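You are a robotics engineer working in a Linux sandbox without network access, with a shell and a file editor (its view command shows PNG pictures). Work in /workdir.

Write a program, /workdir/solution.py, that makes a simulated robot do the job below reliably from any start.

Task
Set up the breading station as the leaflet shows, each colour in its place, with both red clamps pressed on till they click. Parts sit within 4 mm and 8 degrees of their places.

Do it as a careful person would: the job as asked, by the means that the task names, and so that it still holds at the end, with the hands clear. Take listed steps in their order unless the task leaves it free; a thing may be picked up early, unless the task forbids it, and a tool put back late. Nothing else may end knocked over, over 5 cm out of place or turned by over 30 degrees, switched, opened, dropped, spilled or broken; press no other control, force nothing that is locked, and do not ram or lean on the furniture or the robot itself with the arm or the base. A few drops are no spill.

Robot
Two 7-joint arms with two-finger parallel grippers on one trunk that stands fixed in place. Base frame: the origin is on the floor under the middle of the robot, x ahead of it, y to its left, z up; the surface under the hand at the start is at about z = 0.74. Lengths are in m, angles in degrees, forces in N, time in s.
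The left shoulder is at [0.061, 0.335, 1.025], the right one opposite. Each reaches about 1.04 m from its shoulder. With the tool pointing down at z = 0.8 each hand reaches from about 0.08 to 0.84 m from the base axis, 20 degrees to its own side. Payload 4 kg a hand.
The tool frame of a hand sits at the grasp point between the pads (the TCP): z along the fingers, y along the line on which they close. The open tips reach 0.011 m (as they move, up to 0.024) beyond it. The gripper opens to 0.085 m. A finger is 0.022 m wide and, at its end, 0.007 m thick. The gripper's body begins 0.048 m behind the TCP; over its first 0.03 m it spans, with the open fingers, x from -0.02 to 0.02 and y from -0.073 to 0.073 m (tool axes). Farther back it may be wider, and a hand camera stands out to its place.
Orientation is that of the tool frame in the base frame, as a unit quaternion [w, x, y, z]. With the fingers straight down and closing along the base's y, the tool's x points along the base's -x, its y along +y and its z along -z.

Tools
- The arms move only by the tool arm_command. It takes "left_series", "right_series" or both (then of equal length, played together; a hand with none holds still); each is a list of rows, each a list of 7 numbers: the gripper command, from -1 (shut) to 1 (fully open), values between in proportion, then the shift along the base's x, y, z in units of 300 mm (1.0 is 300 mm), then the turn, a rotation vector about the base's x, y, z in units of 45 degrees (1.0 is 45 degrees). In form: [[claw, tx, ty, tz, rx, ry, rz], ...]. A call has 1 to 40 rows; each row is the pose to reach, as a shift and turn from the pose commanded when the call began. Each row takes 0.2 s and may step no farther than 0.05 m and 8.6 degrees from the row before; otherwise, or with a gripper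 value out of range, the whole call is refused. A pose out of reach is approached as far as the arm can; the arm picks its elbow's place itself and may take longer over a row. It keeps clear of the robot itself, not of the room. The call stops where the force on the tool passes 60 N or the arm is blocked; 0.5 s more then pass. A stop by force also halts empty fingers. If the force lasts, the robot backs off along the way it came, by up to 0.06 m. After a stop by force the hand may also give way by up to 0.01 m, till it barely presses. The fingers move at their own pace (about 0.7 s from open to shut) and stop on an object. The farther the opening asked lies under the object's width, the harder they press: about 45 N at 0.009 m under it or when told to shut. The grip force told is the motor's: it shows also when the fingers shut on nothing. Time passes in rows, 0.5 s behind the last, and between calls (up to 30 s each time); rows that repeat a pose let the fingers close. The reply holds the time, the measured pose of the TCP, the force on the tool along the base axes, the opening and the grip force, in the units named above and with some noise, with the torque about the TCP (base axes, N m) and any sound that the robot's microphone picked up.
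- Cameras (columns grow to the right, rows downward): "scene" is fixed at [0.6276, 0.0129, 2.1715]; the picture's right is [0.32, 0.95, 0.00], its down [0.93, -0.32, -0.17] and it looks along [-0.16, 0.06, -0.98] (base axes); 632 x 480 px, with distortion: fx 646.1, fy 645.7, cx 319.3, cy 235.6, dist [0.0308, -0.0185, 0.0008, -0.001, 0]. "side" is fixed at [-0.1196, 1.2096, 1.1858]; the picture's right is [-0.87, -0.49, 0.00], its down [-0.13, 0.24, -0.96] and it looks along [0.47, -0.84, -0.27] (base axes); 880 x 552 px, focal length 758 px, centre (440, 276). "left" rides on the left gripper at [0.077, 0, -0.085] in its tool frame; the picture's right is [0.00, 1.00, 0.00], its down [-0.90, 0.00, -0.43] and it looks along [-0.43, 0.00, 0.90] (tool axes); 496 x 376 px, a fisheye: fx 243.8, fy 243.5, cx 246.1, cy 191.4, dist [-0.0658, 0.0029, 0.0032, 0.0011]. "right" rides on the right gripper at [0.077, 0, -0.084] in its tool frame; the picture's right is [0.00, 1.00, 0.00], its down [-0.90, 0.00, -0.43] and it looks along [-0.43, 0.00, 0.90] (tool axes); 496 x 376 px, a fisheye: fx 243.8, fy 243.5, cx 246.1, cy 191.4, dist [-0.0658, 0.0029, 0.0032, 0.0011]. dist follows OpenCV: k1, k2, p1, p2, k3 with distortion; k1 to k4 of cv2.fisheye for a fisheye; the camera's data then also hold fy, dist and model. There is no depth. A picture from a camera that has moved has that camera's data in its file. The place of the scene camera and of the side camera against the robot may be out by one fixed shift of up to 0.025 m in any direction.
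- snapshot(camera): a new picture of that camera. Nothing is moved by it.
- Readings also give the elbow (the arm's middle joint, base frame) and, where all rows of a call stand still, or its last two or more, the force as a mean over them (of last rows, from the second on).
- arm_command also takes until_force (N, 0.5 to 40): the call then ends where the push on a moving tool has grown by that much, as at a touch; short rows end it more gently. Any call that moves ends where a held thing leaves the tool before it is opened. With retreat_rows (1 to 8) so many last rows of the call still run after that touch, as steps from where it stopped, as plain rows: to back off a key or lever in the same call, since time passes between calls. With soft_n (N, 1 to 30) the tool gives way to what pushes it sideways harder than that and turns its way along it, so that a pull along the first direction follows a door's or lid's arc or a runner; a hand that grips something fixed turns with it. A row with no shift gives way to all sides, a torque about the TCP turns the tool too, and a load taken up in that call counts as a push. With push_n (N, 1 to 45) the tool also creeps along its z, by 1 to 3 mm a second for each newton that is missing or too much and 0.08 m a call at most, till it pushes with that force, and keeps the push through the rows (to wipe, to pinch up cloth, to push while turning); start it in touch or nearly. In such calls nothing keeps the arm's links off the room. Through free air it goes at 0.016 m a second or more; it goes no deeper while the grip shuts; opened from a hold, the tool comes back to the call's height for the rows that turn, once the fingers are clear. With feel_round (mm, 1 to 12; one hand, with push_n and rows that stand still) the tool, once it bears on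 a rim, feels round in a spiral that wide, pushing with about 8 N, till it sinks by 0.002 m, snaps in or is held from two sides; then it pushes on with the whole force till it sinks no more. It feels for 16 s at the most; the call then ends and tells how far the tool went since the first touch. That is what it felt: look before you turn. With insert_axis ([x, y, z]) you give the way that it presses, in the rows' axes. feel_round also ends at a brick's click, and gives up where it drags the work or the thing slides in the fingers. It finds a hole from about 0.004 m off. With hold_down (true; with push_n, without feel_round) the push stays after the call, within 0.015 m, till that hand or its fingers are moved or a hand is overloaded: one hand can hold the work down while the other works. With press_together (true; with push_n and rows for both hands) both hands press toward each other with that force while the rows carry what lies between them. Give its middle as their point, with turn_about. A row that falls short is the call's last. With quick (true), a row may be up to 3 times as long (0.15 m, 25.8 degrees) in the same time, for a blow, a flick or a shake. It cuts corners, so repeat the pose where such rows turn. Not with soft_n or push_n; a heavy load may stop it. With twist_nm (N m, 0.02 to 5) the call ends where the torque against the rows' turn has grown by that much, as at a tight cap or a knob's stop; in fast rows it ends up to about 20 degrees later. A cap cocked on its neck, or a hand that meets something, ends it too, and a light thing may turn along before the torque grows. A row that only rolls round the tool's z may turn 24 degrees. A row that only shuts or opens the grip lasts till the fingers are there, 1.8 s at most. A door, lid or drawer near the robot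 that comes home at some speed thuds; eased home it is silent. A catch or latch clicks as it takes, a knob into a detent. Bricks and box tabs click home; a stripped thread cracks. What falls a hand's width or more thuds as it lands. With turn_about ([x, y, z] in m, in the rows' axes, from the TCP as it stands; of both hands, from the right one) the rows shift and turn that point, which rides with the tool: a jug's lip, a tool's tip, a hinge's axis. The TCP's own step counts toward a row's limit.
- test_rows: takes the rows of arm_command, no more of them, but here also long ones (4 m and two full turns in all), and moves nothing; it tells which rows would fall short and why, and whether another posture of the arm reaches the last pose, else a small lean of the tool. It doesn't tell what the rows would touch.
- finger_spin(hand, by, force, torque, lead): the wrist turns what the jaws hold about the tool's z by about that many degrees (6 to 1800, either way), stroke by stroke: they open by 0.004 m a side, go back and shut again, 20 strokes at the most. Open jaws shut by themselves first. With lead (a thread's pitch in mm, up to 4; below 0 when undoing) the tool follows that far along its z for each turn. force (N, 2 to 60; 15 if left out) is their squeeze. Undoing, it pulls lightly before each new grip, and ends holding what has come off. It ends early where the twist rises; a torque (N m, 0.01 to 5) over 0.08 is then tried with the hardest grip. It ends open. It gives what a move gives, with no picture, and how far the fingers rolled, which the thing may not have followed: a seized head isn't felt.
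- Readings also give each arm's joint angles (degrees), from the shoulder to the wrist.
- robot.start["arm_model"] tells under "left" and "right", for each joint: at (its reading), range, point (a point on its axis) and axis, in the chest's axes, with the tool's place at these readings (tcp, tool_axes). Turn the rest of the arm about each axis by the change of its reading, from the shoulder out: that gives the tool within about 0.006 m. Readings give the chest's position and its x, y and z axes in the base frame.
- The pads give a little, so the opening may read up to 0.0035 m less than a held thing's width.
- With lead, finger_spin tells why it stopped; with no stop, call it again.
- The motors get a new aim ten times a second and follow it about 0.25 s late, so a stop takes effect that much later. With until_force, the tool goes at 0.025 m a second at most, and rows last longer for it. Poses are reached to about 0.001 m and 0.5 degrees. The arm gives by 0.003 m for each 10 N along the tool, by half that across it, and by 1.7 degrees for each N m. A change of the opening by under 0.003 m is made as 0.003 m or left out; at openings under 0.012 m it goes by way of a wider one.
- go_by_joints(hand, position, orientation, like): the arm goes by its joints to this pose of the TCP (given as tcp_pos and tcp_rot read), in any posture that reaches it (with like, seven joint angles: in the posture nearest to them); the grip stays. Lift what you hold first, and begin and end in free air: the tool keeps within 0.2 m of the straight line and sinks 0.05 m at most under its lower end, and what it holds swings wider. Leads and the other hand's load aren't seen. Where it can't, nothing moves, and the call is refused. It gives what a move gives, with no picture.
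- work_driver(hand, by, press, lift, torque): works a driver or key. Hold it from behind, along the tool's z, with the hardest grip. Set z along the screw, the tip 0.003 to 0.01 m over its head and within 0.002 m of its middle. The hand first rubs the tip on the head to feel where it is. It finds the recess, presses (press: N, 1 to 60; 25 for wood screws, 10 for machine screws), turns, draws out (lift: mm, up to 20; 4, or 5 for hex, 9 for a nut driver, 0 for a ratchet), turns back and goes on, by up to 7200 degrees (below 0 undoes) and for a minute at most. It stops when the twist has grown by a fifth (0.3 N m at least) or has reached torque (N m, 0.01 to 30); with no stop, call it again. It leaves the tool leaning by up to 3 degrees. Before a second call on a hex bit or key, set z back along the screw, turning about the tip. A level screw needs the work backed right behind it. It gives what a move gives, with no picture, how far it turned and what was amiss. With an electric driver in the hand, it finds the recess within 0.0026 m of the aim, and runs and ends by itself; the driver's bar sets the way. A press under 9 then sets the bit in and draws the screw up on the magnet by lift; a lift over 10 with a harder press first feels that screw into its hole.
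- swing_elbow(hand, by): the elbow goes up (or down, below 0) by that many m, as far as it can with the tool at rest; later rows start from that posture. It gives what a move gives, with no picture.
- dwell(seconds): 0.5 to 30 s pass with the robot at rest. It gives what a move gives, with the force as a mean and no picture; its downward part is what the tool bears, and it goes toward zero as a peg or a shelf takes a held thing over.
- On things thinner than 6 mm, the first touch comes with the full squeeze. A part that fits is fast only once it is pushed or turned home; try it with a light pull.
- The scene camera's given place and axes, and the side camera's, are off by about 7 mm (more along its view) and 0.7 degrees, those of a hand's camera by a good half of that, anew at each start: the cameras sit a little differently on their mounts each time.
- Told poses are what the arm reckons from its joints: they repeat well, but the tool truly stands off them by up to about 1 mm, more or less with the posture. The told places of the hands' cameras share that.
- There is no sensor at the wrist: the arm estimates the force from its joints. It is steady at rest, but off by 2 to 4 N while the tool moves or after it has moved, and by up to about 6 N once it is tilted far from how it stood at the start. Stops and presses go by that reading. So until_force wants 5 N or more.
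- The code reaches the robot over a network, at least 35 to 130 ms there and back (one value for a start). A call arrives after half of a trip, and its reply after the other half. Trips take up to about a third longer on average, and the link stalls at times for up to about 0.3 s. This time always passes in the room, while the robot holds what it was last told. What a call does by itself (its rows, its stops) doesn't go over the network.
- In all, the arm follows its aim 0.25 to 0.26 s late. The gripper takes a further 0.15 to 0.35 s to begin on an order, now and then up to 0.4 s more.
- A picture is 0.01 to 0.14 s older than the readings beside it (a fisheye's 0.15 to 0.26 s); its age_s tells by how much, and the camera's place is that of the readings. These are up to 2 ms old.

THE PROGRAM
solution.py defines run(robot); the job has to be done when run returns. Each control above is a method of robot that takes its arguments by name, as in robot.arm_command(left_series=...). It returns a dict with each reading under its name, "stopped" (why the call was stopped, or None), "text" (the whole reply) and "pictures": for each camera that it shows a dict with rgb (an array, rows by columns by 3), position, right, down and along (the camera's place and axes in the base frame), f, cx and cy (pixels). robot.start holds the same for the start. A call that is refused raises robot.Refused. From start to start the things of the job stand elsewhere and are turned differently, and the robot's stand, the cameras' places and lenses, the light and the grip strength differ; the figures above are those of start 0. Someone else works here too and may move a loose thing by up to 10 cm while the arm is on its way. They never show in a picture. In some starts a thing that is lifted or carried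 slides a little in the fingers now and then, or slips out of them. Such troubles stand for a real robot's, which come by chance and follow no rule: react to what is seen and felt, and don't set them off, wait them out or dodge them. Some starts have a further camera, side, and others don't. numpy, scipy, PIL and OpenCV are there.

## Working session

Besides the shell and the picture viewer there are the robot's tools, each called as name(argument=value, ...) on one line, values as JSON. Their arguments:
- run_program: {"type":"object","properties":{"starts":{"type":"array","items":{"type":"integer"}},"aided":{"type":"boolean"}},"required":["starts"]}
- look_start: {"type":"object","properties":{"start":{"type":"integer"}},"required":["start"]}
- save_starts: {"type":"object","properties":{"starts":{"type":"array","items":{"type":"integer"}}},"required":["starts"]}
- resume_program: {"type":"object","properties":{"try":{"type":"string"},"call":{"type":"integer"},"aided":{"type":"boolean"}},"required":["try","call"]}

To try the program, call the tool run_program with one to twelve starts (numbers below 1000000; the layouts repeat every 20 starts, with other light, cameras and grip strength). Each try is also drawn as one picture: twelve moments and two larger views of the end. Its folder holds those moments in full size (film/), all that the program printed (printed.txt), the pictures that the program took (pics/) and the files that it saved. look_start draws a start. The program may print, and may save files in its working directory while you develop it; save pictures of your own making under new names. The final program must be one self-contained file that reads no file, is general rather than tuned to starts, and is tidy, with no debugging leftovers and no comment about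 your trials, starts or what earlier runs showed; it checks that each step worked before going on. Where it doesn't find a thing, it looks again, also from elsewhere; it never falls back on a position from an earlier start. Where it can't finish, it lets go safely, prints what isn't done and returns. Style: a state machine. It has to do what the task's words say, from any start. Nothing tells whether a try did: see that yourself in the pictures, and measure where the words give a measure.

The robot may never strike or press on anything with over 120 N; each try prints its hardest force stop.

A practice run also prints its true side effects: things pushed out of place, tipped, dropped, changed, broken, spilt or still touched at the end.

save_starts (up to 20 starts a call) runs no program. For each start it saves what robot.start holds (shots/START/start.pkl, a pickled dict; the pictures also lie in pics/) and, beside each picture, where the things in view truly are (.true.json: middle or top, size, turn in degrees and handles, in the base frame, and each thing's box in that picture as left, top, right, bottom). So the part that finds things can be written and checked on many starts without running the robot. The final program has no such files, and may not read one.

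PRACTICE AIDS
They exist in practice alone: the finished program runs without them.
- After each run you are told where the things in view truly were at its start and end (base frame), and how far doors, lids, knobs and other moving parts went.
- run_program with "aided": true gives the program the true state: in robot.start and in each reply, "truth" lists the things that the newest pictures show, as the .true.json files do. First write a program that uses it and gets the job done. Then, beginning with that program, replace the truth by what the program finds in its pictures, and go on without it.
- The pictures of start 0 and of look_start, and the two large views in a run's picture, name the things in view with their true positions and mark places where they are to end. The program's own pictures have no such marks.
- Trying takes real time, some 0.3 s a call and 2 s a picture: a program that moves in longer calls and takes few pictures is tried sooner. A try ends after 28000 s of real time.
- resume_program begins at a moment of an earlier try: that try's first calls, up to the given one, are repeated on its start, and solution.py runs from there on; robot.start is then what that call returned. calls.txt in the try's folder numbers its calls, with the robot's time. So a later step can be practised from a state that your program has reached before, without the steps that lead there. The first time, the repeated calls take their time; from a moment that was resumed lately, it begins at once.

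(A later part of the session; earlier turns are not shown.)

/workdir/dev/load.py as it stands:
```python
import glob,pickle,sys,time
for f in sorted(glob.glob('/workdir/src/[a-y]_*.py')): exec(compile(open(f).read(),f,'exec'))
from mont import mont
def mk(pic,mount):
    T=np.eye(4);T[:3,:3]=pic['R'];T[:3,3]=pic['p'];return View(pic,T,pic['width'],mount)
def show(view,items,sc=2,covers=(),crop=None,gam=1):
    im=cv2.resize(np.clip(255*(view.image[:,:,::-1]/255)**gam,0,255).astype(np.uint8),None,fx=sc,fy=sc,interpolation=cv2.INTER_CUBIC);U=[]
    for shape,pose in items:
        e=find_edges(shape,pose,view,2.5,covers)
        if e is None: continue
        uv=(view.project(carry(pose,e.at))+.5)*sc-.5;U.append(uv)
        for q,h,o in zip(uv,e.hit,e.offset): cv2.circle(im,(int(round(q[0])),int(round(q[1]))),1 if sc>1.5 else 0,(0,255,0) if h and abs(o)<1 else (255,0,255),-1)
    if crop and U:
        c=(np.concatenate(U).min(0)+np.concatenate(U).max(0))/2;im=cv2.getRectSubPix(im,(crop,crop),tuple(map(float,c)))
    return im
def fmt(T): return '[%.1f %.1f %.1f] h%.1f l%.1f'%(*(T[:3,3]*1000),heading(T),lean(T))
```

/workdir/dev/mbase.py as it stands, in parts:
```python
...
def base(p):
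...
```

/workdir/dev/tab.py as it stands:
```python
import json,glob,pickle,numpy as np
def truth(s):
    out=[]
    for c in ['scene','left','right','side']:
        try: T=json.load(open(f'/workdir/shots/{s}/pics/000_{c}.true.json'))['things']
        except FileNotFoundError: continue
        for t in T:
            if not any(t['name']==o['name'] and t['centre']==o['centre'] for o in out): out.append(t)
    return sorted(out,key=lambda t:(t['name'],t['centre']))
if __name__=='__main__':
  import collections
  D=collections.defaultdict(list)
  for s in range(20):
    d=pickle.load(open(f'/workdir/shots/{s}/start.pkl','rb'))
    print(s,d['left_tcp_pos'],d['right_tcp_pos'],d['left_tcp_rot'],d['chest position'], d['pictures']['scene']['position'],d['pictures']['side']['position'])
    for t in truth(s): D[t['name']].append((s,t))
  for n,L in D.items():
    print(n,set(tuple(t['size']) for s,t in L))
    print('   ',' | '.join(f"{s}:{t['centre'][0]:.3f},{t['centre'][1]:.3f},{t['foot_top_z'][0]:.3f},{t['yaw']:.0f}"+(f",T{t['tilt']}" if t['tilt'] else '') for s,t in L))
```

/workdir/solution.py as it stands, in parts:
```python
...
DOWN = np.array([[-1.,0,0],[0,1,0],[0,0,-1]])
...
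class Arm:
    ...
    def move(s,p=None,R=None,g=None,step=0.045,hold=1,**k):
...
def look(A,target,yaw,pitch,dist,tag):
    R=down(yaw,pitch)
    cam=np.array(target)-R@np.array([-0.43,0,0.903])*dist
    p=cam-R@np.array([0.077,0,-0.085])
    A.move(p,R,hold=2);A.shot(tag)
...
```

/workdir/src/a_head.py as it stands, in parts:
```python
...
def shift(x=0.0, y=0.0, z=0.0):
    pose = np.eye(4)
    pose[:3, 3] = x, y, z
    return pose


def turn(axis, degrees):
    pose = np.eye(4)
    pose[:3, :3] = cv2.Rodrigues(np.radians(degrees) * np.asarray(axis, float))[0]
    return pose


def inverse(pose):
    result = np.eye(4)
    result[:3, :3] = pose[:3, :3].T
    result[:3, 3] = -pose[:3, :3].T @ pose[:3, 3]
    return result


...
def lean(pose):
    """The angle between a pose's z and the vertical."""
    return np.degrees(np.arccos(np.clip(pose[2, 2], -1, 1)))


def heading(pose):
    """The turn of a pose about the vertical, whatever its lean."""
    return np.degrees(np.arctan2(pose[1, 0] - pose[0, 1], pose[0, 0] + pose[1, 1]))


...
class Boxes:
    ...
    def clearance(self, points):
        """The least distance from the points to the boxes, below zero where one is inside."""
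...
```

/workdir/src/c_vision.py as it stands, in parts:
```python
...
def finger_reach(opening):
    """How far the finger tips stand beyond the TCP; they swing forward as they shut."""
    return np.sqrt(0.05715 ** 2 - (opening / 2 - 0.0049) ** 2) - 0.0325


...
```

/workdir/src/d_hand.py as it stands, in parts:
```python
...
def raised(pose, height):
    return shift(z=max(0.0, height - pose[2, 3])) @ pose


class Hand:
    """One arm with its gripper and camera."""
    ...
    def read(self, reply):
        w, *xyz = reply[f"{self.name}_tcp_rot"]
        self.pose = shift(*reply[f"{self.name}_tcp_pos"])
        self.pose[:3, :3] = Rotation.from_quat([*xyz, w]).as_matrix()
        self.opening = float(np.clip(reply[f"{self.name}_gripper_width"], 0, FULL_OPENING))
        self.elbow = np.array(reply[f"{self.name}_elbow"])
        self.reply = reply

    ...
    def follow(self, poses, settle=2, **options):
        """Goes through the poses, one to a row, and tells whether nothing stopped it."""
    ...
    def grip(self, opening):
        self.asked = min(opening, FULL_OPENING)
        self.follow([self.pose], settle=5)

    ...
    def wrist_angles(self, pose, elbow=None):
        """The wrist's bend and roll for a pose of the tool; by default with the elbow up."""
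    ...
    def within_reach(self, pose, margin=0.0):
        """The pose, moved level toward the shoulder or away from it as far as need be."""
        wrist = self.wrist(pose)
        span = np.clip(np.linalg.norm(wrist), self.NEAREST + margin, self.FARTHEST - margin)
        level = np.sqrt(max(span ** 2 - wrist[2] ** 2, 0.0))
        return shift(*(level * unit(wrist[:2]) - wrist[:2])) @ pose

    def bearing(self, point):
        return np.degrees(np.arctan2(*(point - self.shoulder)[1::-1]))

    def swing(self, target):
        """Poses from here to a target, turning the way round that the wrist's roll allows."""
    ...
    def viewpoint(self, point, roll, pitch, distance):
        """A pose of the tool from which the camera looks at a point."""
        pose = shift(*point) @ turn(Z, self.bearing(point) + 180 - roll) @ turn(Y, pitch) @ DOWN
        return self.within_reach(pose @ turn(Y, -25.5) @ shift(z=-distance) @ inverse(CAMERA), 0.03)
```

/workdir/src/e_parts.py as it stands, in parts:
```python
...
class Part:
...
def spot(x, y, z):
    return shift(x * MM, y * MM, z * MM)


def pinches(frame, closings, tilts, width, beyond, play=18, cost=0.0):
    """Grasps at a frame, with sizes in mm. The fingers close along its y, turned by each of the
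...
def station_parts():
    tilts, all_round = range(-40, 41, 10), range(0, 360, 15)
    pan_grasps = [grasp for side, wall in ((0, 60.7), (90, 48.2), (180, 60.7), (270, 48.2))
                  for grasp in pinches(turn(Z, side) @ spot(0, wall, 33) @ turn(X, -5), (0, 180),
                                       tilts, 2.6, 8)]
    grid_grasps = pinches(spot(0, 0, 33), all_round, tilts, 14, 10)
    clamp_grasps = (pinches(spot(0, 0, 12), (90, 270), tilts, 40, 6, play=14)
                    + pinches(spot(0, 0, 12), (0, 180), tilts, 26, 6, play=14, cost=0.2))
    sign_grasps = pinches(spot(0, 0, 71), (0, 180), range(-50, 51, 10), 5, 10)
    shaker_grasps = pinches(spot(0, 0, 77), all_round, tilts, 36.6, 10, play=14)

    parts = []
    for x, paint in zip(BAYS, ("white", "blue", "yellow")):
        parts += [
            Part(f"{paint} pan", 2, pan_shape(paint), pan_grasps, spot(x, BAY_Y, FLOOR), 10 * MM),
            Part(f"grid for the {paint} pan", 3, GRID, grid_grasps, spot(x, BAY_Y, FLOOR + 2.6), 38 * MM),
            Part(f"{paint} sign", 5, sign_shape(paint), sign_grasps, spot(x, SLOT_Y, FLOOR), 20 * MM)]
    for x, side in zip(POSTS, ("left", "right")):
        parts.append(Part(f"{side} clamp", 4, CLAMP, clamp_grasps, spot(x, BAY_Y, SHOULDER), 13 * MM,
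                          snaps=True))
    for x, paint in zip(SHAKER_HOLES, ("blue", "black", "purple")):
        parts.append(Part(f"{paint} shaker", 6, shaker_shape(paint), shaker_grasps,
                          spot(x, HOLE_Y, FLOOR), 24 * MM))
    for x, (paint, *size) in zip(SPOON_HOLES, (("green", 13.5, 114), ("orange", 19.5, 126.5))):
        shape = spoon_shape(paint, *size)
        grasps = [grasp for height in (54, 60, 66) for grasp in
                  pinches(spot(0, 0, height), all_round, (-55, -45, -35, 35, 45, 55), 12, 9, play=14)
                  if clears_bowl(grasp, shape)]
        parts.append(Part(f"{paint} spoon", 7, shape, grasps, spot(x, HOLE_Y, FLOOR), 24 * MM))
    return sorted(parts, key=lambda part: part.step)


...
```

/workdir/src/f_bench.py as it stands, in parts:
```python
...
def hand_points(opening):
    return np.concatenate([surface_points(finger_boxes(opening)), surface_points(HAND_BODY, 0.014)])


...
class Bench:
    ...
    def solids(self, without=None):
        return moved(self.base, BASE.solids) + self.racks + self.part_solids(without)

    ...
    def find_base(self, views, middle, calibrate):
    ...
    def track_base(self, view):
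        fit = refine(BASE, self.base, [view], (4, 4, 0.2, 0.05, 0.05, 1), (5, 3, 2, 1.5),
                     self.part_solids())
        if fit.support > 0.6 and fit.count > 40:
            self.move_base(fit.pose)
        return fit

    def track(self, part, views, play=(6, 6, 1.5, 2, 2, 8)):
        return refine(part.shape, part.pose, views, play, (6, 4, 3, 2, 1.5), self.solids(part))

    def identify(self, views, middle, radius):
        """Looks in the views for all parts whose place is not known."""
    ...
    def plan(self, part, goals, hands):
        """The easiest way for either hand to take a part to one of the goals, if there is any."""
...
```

View /workdir/view/a.png

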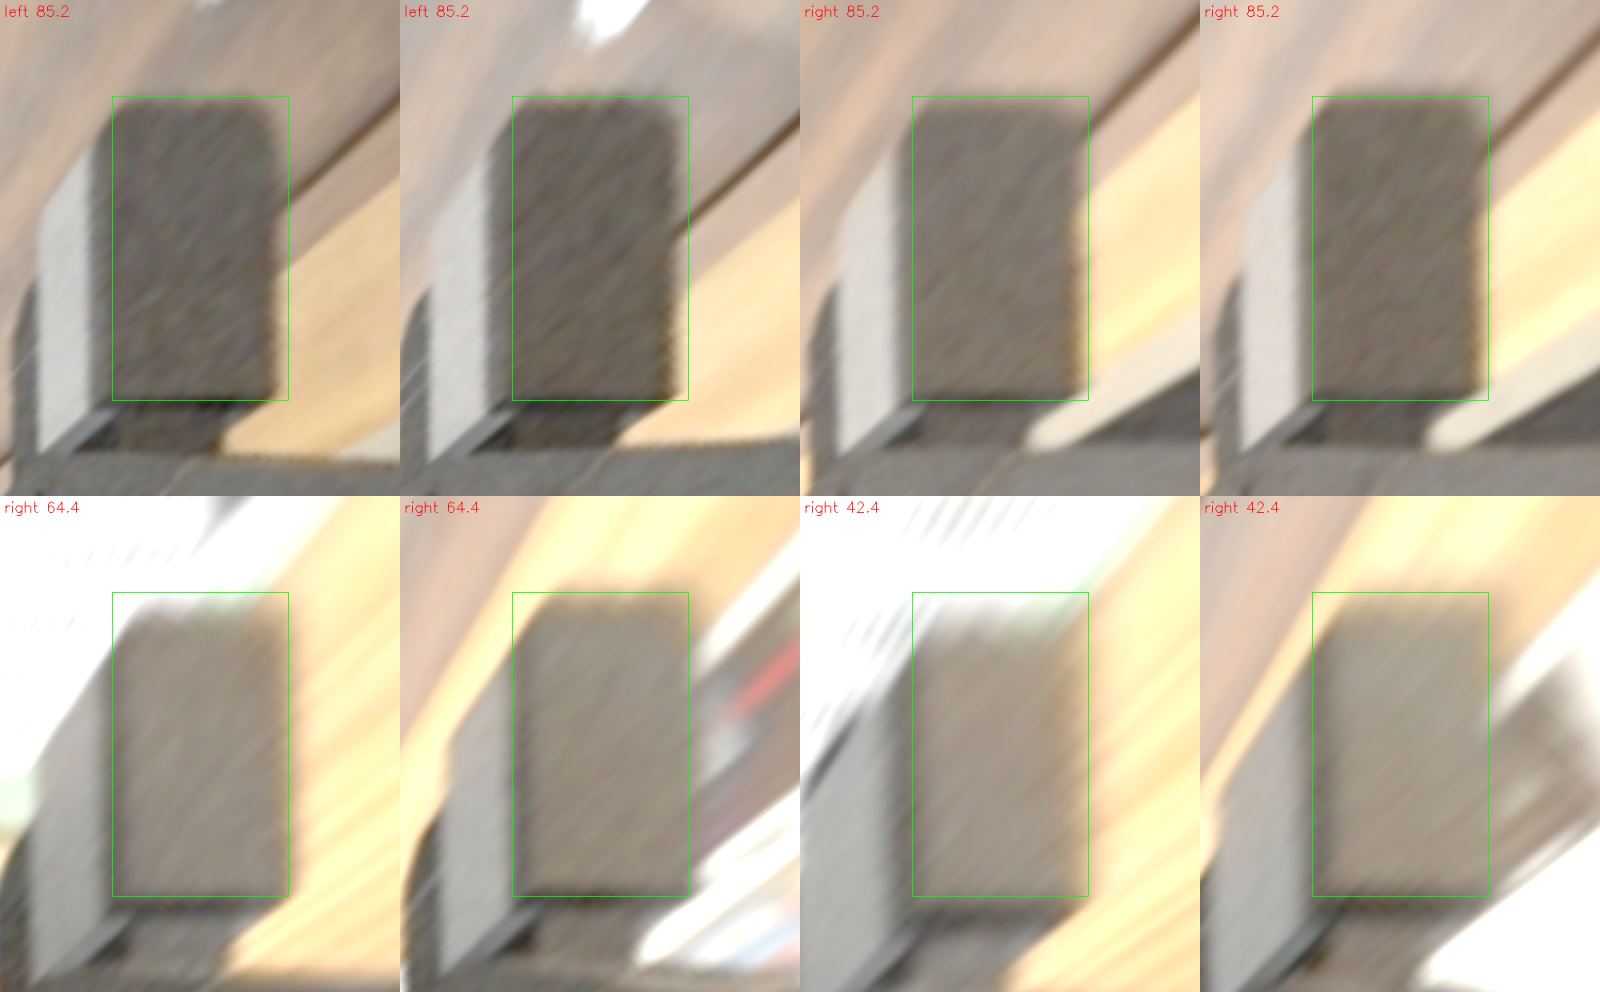

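```bash
cd /workdir; python - <<'E'
s=open('src/e_parts.py').read()
s=s.replace('''    sign_grasps = pinches(spot(0, 0, 71), (0, 180), range(-50, 51, 10), 5, 10)
''','''    sign_grasps = [grasp for x in (0, -13, 13, -26, 26) for grasp in
                   pinches(spot(x, 0, 73), (0, 180), range(-50, 51, 10), 5, 10, cost=abs(x) / 60)]
''')
a=s.index("        grasps = [grasp for height in (54");b=s.index('        parts.append(Part(f"{paint} spoon"')
s=s[:a]+'''        radius = shape.radius / MM
        grasps = pinches(spot(0, radius / 2, shape.bowl / MM), (0, 180), tilts, radius,
                         min(radius + 2, 18.7), play=16)
'''+s[b:]
open('src/e_parts.py','w').write(s)
E
cat > src/g_job.py <<'E'
# ------------------------------------------------------------------------------ the state machine

class State(Enum):
    SURVEY = auto()
    CHOOSE = auto()
    SEARCH = auto()
    APPROACH = auto()
    GRASP = auto()
    CARRY = auto()
    INSERT = auto()
    RELEASE = auto()
    INSPECT = auto()
    REVIEW = auto()
    FINISH = auto()


class Job:
    TOUCH = 8           # the force at which a careful move stops, in N
    SETBACKS = 6        # how many a part may have before the job is given up

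    def __init__(self, robot):
        self.hands = [Hand(robot, "left"), Hand(robot, "right")]
        self.bench = Bench()
        self.hand = None    # the hand at work; the other one is parked
        self.part = None
        self.plan = None
        self.hold = None    # the held part's pose in the tool's frame

    def run(self):
        state = State.SURVEY
        while state:
            state = getattr(self, state.name.lower())()

    def setback(self, why, then):
        print(f"{self.part.name}: {why}")
        self.part.setbacks += 1
        return then if self.part.setbacks < self.SETBACKS else State.FINISH

    # Moving and looking

    def travel(self, hand, target):
        """Goes to a pose, over whatever is in between and no higher than that takes."""
        points, held = hand_points(round(max(hand.asked, hand.opening), 3)), None
        if self.hold is not None:
            points, held = np.concatenate([points, carry(self.hold, self.part.shape.points)]), self.part
        obstacles, way = self.bench.obstacles(held), hand.swing(target)
        ends = np.array([way[0][2, 3], target[2, 3]])
        for height in np.arange(ends.min(), 1.12, 0.012):
            lifts = np.linspace(*np.maximum(height - ends, 0), len(way))
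            over = [hand.within_reach(shift(z=lift) @ pose) for lift, pose in zip(lifts, way)]
            if all(obstacles.clearance(carry(pose, points)) > 0.02 for pose in over):
                break
        return hand.move(*over, target)

    def use(self, hand):
        """Puts a hand to work, with the other one out of its way."""
        if hand is not self.hand:
            self.park(self.hands[hand is self.hands[0]])
            self.hand = hand

    def park(self, hand):
        pose = shift(0.3, 0.62 * hand.side, 1.05)
        roll = np.clip(hand.wrist_angles(hand.pose, hand.elbow - hand.shoulder)[1], -90, 90)
        self.travel(hand, pose @ turn(Z, hand.bearing(pose[:3, 3]) + 180 - roll) @ DOWN)

    def tour(self, stops):
        """Pictures from a row of viewpoints, each a point, the wrist's roll, a pitch and a distance."""
        views = []
        for stop in stops:
            self.travel(self.hand, self.hand.within_reach(raised(self.hand.viewpoint(*stop), 0.91), 0.02))
            views.append(self.hand.look())
        return views

    def scan(self, middle):
        corners = ((-1, -1, 100), (-1, 1, 40), (1, 1, -40), (1, -1, -100))
        views = self.tour([(np.array([middle[0] + 0.07 * x, middle[1] + 0.05 * y, TRAY + 0.03]), roll, 12, 0.27)
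                           for x, y, roll in corners])
        self.bench.identify(views, middle, 0.28)

    # The states

    def survey(self):
        """Finds the base, checks each hand's camera against it, and finds the parts beside it."""
        bench = self.bench
        for hand in self.hands:
            self.use(hand)
            if bench.base is None:
                views = self.tour([(np.array([0.5, 0.05, TABLE]), 120, 15, 0.36)])
                bench.base = bench.find_base(views, (0.5, 0.05), False).pose
            stops = ((0, 130, -15, 0.3), (120, 110, 22, 0.19), (0, 60, 25, 0.24), (-120, 0, 20, 0.19),
                     (0, -30, -15, 0.3), (110, -70, 15, 0.21), (-110, -120, 22, 0.21), (0, -135, 0, 0.27))
            views = self.tour([(carry(bench.base, (x * MM, 0, DECK * MM)), *rest) for x, *rest in stops])
            fit = bench.find_base(views, bench.base[:2, 3], True)
            if fit.support < 0.7:
                print("The base was not found.")
                return State.FINISH
            bench.base = fit.pose
            self.scan((0.48, bench.base[1, 3] + 0.35 * hand.side))
        return State.CHOOSE

    def choose(self):
        """Picks the next part of the first step that is not complete."""
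        waiting = [part for part in self.bench.parts if not part.placed]
        if not waiting:
            return State.REVIEW
        waiting = [part for part in waiting if part.step == waiting[0].step]
        for self.part in waiting:
            if not self.part.found:
                return State.SEARCH
        for self.part in waiting:
            goals = [self.part.seat @ turn(Z, angle) for angle in range(0, 360, self.part.shape.spin or 360)]
            self.plan = self.bench.plan(self.part, goals, self.hands)
            if self.plan:
                return State.APPROACH
        return self.setback("no way to take it", State.SEARCH)

    def search(self):
        part = self.part
        part.found = False
        middle = part.pose[:2, 3] if part.pose is not None else (0.48, 0.4 if part.step in (2, 6) else -0.3)
        self.use(self.hands[int(middle[1] < 0)])
        self.scan(middle)
        return State.CHOOSE if part.found else self.setback("not found", State.CHOOSE)

    def approach(self):
        """Brings the hand over the part and makes sure that it is still there."""
        part, grasp, hand = self.part, self.plan.grasp, self.plan.hand
        self.use(hand)
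        hand.asked = grasp.opening
        planned = part.pose
        for height in (0.05, 0):
            hover = shift(z=height) @ part.pose @ grasp.pose @ shift(z=-HOVER)
            if not (self.travel(hand, hand.within_reach(hover)) if height else hand.move(hover)):
                return self.setback("the hand did not get there", State.CHOOSE)
            fit = self.bench.track(part, [hand.look()])
            if fit.merit < GOOD_FIT:
                return self.setback("not where it was", State.SEARCH)
            part.pose = fit.pose
            if gap(planned, part.pose)[0] > 5 * MM:
                return self.setback("it has moved", State.CHOOSE)
        return State.GRASP

    def grasp(self):
        part, grasp, hand = self.part, self.plan.grasp, self.hand
        take = part.pose @ grasp.pose
        hand.move(take @ shift(z=-0.035), settle=1)
        hand.move(take, pace=5 * MM, until_force=self.TOUCH)
        if gap(hand.pose, take)[0] > 3 * MM:
            hand.move(take @ shift(z=-HOVER))
            return self.setback("the fingers met something", State.SEARCH)
        hand.grip(0.0)
        self.hold = inverse(hand.pose) @ part.pose
        if abs(hand.opening - grasp.width) < 5 * MM:
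            hand.move(shift(z=0.03) @ hand.pose, pace=6 * MM)
            if self.see_hold(hand.look()):
                return State.CARRY
        self.hold = None
        hand.grip(grasp.opening)
        hand.move(hand.pose @ shift(z=-HOVER))
        return self.setback("not in the fingers", State.SEARCH)

    def see_hold(self, view):
        """Finds how the part sits in the fingers, and tells whether it does."""
        part, hand = self.part, self.hand
        pads = hand.pose @ shift(z=finger_reach(hand.opening) - 0.01)
        covers = self.bench.solids(part)
        fits = [refine(part.shape, pads @ shift(z=slide) @ turn(Y, tip) @ inverse(pads) @ hand.pose @ self.hold,
                       [view], (3, 1, 3, 3, 5, 4), (5, 4, 3, 2, 1.5), covers, axes=pads)
                for slide, tip in ((0, 0), (0.006, 0), (0, -8), (0, 8))]
        fit = max(fits, key=lambda fit: fit.merit + 0.03 * (fit is fits[0]))
        if fit.merit < 0.35:
            return False
        part.pose, self.hold = fit.pose, inverse(hand.pose) @ fit.pose
        return True

    def over_goal(self, height):
        return shift(z=height) @ self.bench.base @ self.plan.goal @ inverse(self.hold)

    def carry(self):
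        """Brings the part just over its opening, checking it and the base on the way."""
        part, hand = self.part, self.hand
        for height in (0.04, 0.005):
            target = self.over_goal(part.mouth + height)
            self.travel(hand, target) if height > 0.01 else hand.move(target, pace=12 * MM)
            view = hand.look()
            if not self.see_hold(view):
                self.hold = None
                hand.grip(self.plan.grasp.opening)
                return self.setback("it slipped out", State.SEARCH)
            self.bench.track_base(view)
        return State.INSERT

    def insert(self):
        part, hand = self.part, self.hand
        hand.move(self.over_goal(part.mouth + 3 * MM), settle=1)
        hand.move(self.over_goal(0), pace=2.5 * MM, until_force=self.TOUCH)
        short = hand.pose[2, 3] - self.over_goal(0)[2, 3]
        if short > 3 * MM or part.snaps:
            hand.follow([hand.pose], push_n=40 if part.snaps else 8, feel_round=4, insert_axis=[0, 0, -1])
        return State.RELEASE

    def release(self):
        hand = self.hand
        self.part.pose, self.hold = hand.pose @ self.hold, None
        hand.grip(self.plan.grasp.opening)
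        hand.move(hand.pose @ shift(z=-0.02), pace=7 * MM, settle=0)
        hand.move(hand.pose @ shift(z=0.02 - HOVER))
        return State.INSPECT

    def inspect(self):
        part = self.part
        view = self.hand.look()
        self.bench.track_base(view)
        part.pose = self.bench.base @ self.plan.goal
        fit = self.bench.track(part, [view], (3, 3, 3, 3, 3, 4))
        distance, angle = gap(fit.pose, part.pose)
        print(f"{part.name}: {distance / MM:.1f} mm and {angle:.1f} degrees from its place")
        part.pose, part.placed = fit.pose, True
        return State.CHOOSE

    def review(self):
        return State.FINISH

    def finish(self):
        for hand in self.hands:
            self.park(hand)
        left = [part.name for part in self.bench.parts if not part.placed]
        print("Not done: " + ", ".join(left) if left else "The breading station is set up.")


def run(robot):
    Job(robot).run()
E
cat > src/z_dev.py <<'E'


# ---- dev wrapper
import pickle as _pk, time as _time, traceback as _tb
_LOG = open("log.txt", "w") if __name__ != "offline" else None
_VIEWS = []
_J = {}
def _log(*a): print(*a, file=_LOG, flush=True)
def _fmt(T): return 'None' if T is None else '[%.1f %.1f %.1f] h%.1f l%.1f' % (*(T[:3, 3] * 1000), heading(T), lean(T))
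def _tfmt(T): return '[%.1f %.1f %.1f] h%.0f l%.0f' % (*(T[:3, 3] * 1000), heading(T @ DOWN), lean(T @ DOWN))
def _ffmt(f): return '%s sup %.2f n %d col %.2f merit %.2f' % (_fmt(f.pose), f.support, f.count, f.colour, f.merit)
_print = print
def print(*a, **k):
    _print(*a, **k)
    if 'file' not in k: _print('##', *a, file=_LOG, flush=True)
class _Robot:
    def __init__(s, r): s._r = r; s.start = r.start; s.n = 0
    def __getattr__(s, name):
        def call(**k):
            s.n += 1
            d = getattr(s._r, name)(**k)
            if name == 'snapshot':
                j = _J['job']; h = j.hands[k['camera'] == 'right']; p = dict(d['pictures'][k['camera']])
                p['png'] = cv2.imencode('.jpg', p.pop('rgb')[:, :, ::-1], [1, 97, cv2.IMWRITE_JPEG_SAMPLING_FACTOR, cv2.IMWRITE_JPEG_SAMPLING_FACTOR_444])[1]
                p.update(tool=h.pose, opening=h.opening, hand=h.name, mount=h.mount.copy(), call=s.n, state=_J.get('state'), part=j.part and j.part.name,
                         hold=j.hold, base=j.bench.base, poses={q.name: q.pose for q in j.bench.parts}, racks=list(j.bench.racks), truth=d.get('truth'))
                _VIEWS.append(p); _log('   %d view %d' % (s.n, len(_VIEWS) - 1))
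            elif name == 'arm_command':
                n = [q for q in k if q.endswith('series')][0][:-7]; rows = k[n + '_series']
                opt = {a: b for a, b in k.items() if not a.endswith('series')}
                extra = [l for l in d['text'].split('\n') if not l.startswith(('left_', 'right_', 't:', 'chest')) and l.strip()]
                _log('   %d t%.0f %s %d rows %s -> %s F%s w%.1f j%s %s %s' % (s.n, d['t'], n[0], len(rows), opt or '', d[n + '_tcp_pos'], d[n + '_contact_force'], d[n + '_gripper_width'] * 1000,
                     np.round(d[n + '_joint angles']).astype(int).tolist(), ('STOPPED ' + str(d['stopped'])) if d['stopped'] else '', ' | '.join(extra)[:400]))
            else: _log('   %d %s %s' % (s.n, name, d['text'][:600]))
            return d
        return call
def _wrap(cls, name, after):
    f = getattr(cls, name)
    def g(self, *a, **k):
        r = f(self, *a, **k); after(self, r, *a, **k); return r
    setattr(cls, name, g)
def _state(name):
    f = getattr(Job, name)
    def g(self):
        _J['state'] = name; _log('==', name, self.part.name if self.part else '', 'real %.0f' % (_time.time() - _J['t0'])); return f(self)
    setattr(Job, name, g)
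for _s in State: _state(_s.name.lower())
_wrap(Bench, 'track', lambda s, r, part, *a, **k: _log('   track', part.name, _ffmt(r)))
_wrap(Bench, 'track_base', lambda s, r, *a, **k: _log('   base', _ffmt(r)))
_wrap(Bench, 'find_base', lambda s, r, v, *a, **k: _log('   find base', _ffmt(r), (v[0].mount[:3, 3] * 1000).round(2), (Rotation.from_matrix(v[0].mount[:3, :3]).as_rotvec() * 1000).round(1)))
_wrap(Bench, 'identify', lambda s, r, *a, **k: _log('   identify', '; '.join('%s %s' % (p.name, _fmt(p.pose)) if p.found else p.name + ' ?' for p in s.parts if not p.placed)))
_wrap(Bench, 'plan', lambda s, r, part, *a, **k: _log('   plan', part.name, r and '%s cost %.2f grasp %s goal %s' % (r.hand.name, r.cost, _tfmt(r.grasp.pose), _fmt(r.goal))))
def _hold(s, r, *a, **k):
    d = inverse(s.plan.grasp.pose) if s.hold is not None else None
    if d is not None:
        pads = shift(z=finger_reach(s.hand.opening) - .01); e = inverse(pads) @ s.hold @ s.plan.grasp.pose @ pads
        _log('   hold', r, 'shift', (e[:3, 3] * 1000).round(1), 'turn', Rotation.from_matrix(e[:3, :3]).as_rotvec(degrees=True).round(1), 'best', _ffmt(max(_FITS[-4:], key=lambda f: f.merit)))
_wrap(Job, 'see_hold', _hold)
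_FITS = []
_refine = refine
def refine(*a, **k):
    f = _refine(*a, **k); _FITS.append(f); return f
def run(robot):
    _J['t0'] = _time.time()
    j = _J['job'] = Job(_Robot(robot))
    try:
        _dev_setup(j)
        j.run()
    except Exception:
        print(_tb.format_exc())
    finally:
        _pk.dump(_VIEWS, open('views.pkl', 'wb'))
def _dev_setup(j): pass
E
cat > build.sh <<'E'
#!/bin/bash
# ./build.sh [dev [extra.py]] 
cd /workdir
python - "$@" <<'P'
import glob,sys
parts=[open(f).read().strip('\n') for f in sorted(glob.glob('src/[a-y]_*.py'))]
if sys.argv[1:]: parts+=[open(f).read().strip('\n') for f in ['src/z_dev.py']+sys.argv[2:]]
open('solution.py','w').write('\n\n\n'.join(parts)+'\n')
compile(open('solution.py').read(),'solution.py','exec')
P
wc -l solution.py
E
chmod +x build.sh; ./build.sh dev; cd dev; time python t3.py 0 5 9 14 17 19
```

```text
1293 solution.py
0 pa:l0.7/5 pa:l0.9/5 pa:l0.1/5 pa:l0.2/10 pa:r0.1/0 pa:r0.2/0 cl:l0.4/0 cl:l0.5/0 si:r0.6/20 si:r0.1/0 si:r0.3/0 sh:l0.4/10 sh:l0.1/0 sh:l0.1/0 sp:r0.1/0(0,-180,0.0s) sp:r0.1/0(0,-180,0.0s)
5 pa:l1.5/5 pa:l0.9/11 pa:l0.1/5 pa:l0.2/10 pa:r0.2/10 pa:r0.3/10 cl:l3.9/20 cl:l2.0/20 si:r0.1/0 si:r0.1/0 si:r0.4/0 sh:r0.4/10 sh:l0.3/0 sh:l0.4/10 sp:r0.3/0(180,-0,0.0s) sp:r0.3/0(180,-0,0.0s)
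9 pa:l0.7/5 pa:l0.8/5 pa:l0.4/5 pa:l0.2/10 pa:r0.2/0 pa:r0.2/0 cl:l6.3/30 cl:r1.4/10 si:r1.4/30 si:r0.5/20 si:r0.3/0 sh:l0.1/0 sh:l0.1/10 sh:l0.5/10 sp:r0.7/20(180,-0,0.0s) sp:r0.4/10(0,-0,0.0s)
14 pa:l0.3/5 pa:l0.5/11 pa:l0.3/11 pa:r0.3/10 pa:r0.2/0 pa:r0.2/0 cl:r3.5/10 cl:r0.8/10 si:r0.9/20 si:r0.9/10 si:r0.3/0 sh:l0.5/10 sh:l0.5/10 sh:r0.6/20 sp:r0.6/10(0,-0,0.0s) sp:r0.4/10(0,-0,0.0s)
17 pa:l0.7/5 pa:l0.7/5 pa:l0.4/5 pa:l0.1/0 pa:r0.3/10 pa:r0.3/10 cl:l2.0/10 cl:l0.9/10 si:r2.3/40 si:r1.2/20 si:r0.4/0 sh:l0.0/0 sh:l0.1/0 sh:l0.2/0 sp:r0.9/20(180,-0,0.0s) sp:r0.5/20(180,-0,0.0s)
19 pa:l1.1/5 pa:l1.7/11 pa:l0.4/11 pa:l0.3/10 pa:r0.2/10 pa:r0.2/10 cl:r1.2/10 cl:r2.4/20 si:r0.1/0 si:r0.1/0 si:r0.3/0 sh:l0.1/10 sh:l0.1/0 sh:l0.1/0 sp:r0.1/0(0,-180,0.0s) sp:r0.1/0(0,-180,0.0s)
real	0m17.171s
user	0m16.899s
sys	0m0.345s
```

run_program(starts=[0], aided=true)

```text
start 0: the program ran to its end; ended at 821 s after 423 calls; force stops 0; side effects: none; picture: runs/005_start0/film.png
truly, at the start (base frame, m): breading station base middle [0.45, 0.104, 0.776], turned -91.0 degrees; white breading pan middle [0.456, 0.495, 0.764], turned 0.0 degrees; sifting grid middle [0.584, -0.179, 0.767], turned 0.0 degrees; white flour sign middle [0.555, -0.293, 0.785], turned -90.0 degrees; blue breading pan middle [0.342, 0.494, 0.764], turned 0.0 degrees; sifting grid middle [0.47, -0.179, 0.767], turned 0.0 degrees; blue buttermilk sign middle [0.61, -0.293, 0.785], turned -90.0 degrees; yellow breading pan middle [0.57, 0.495, 0.764], turned 0.0 degrees; sifting grid middle [0.299, -0.167, 0.769], turned 4.0 degrees; yellow crumbs sign middle [0.5, -0.293, 0.785], turned -90.0 degrees; blue-topped salt shaker middle [0.36, 0.384, 0.787], turned 30.0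 degrees; black-topped pepper shaker middle [0.57, 0.379, 0.787], turned -90.0 degrees; purple-topped garlic shaker middle [0.456, 0.379, 0.787], turned -90.0 degrees; green measuring teaspoon middle [0.439, -0.32, 0.801], turned -90.0 degrees; orange measuring tablespoon middle [0.445, -0.266, 0.807], turned -90.0 degrees; red rim clamp middle [0.379, -0.191, 0.753], turned -142.0 degrees
truly, at the end (base frame, m): breading station base middle [0.45, 0.104, 0.776], turned -91.0 degrees; white breading pan middle [0.416, 0.229, 0.78], turned -91.0 degrees; sifting grid middle [0.412, 0.105, 0.787], turned 89.0 degrees; white flour sign middle [0.5, 0.227, 0.801], turned -91.0 degrees; blue breading pan middle [0.413, 0.105, 0.78], turned -91.0 degrees; sifting grid middle [0.409, -0.02, 0.787], turned 88.0 degrees; blue buttermilk sign middle [0.497, 0.098, 0.81], turned -91.0 degrees; yellow breading pan middle [0.41, -0.02, 0.78], turned -92.0 degrees; sifting grid middle [0.416, 0.228, 0.787], turned 88.0 degrees; yellow crumbs sign middle [0.494, -0.021, 0.801], turned -91.0 degrees; blue-topped salt shaker middle [0.539, 0.251, 0.803], turned -57.0 degrees; black-topped pepper shaker middle [0.537, 0.176, 0.803], turned 179.0 degrees; purple-topped garlic shaker middle [0.535, 0.101, 0.803], turned -179.0 degrees; green measuring teaspoon middle [0.537, 0.017, 0.817], turned -94.0 degrees; orange measuring tablespoon middle [0.454, -0.267, 0.807], turned -89.0 degrees; red rim clamp middle [0.414, 0.166, 0.81], turned -93.0 degrees
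white pan: 1.0 mm and 0.1 degrees from its place
blue pan: 0.5 mm and 0.4 degrees from its place
yellow pan: not in the fingers
yellow pan: 1.3 mm and 0.5 degrees from its place
grid for the white pan: 1.6 mm and 0.5 degrees from its place
grid for the blue pan: 2.1 mm and 0.3 degrees from its place
grid for the yellow pan: 2.4 mm and 0.3 degrees from its place
left clamp: 0.7 mm and 1.7 degrees from its place
right clamp: 1.9 mm and 1.2 degrees from its place
white sign: 1.2 mm and 0.6 degrees from its place
blue sign: 3.7 mm and 1.0 degrees from its place
yellow sign: 1.6 mm and 0.3 degrees from its place
blue shaker: 4.3 mm and 1.1 degrees from its place
black shaker: 1.2 mm and 1.3 degrees from its place
purple shaker: 3.1 mm and 0.7 degrees from its place
green spoon: 1.9 mm and 2.9 degrees from its place
orange spoon: not where it was
orange spoon: not where it was
orange spoon: not found
orange spoon: not found
orange spoon: not found
orange spoon: not found
Not done: orange spoon
```

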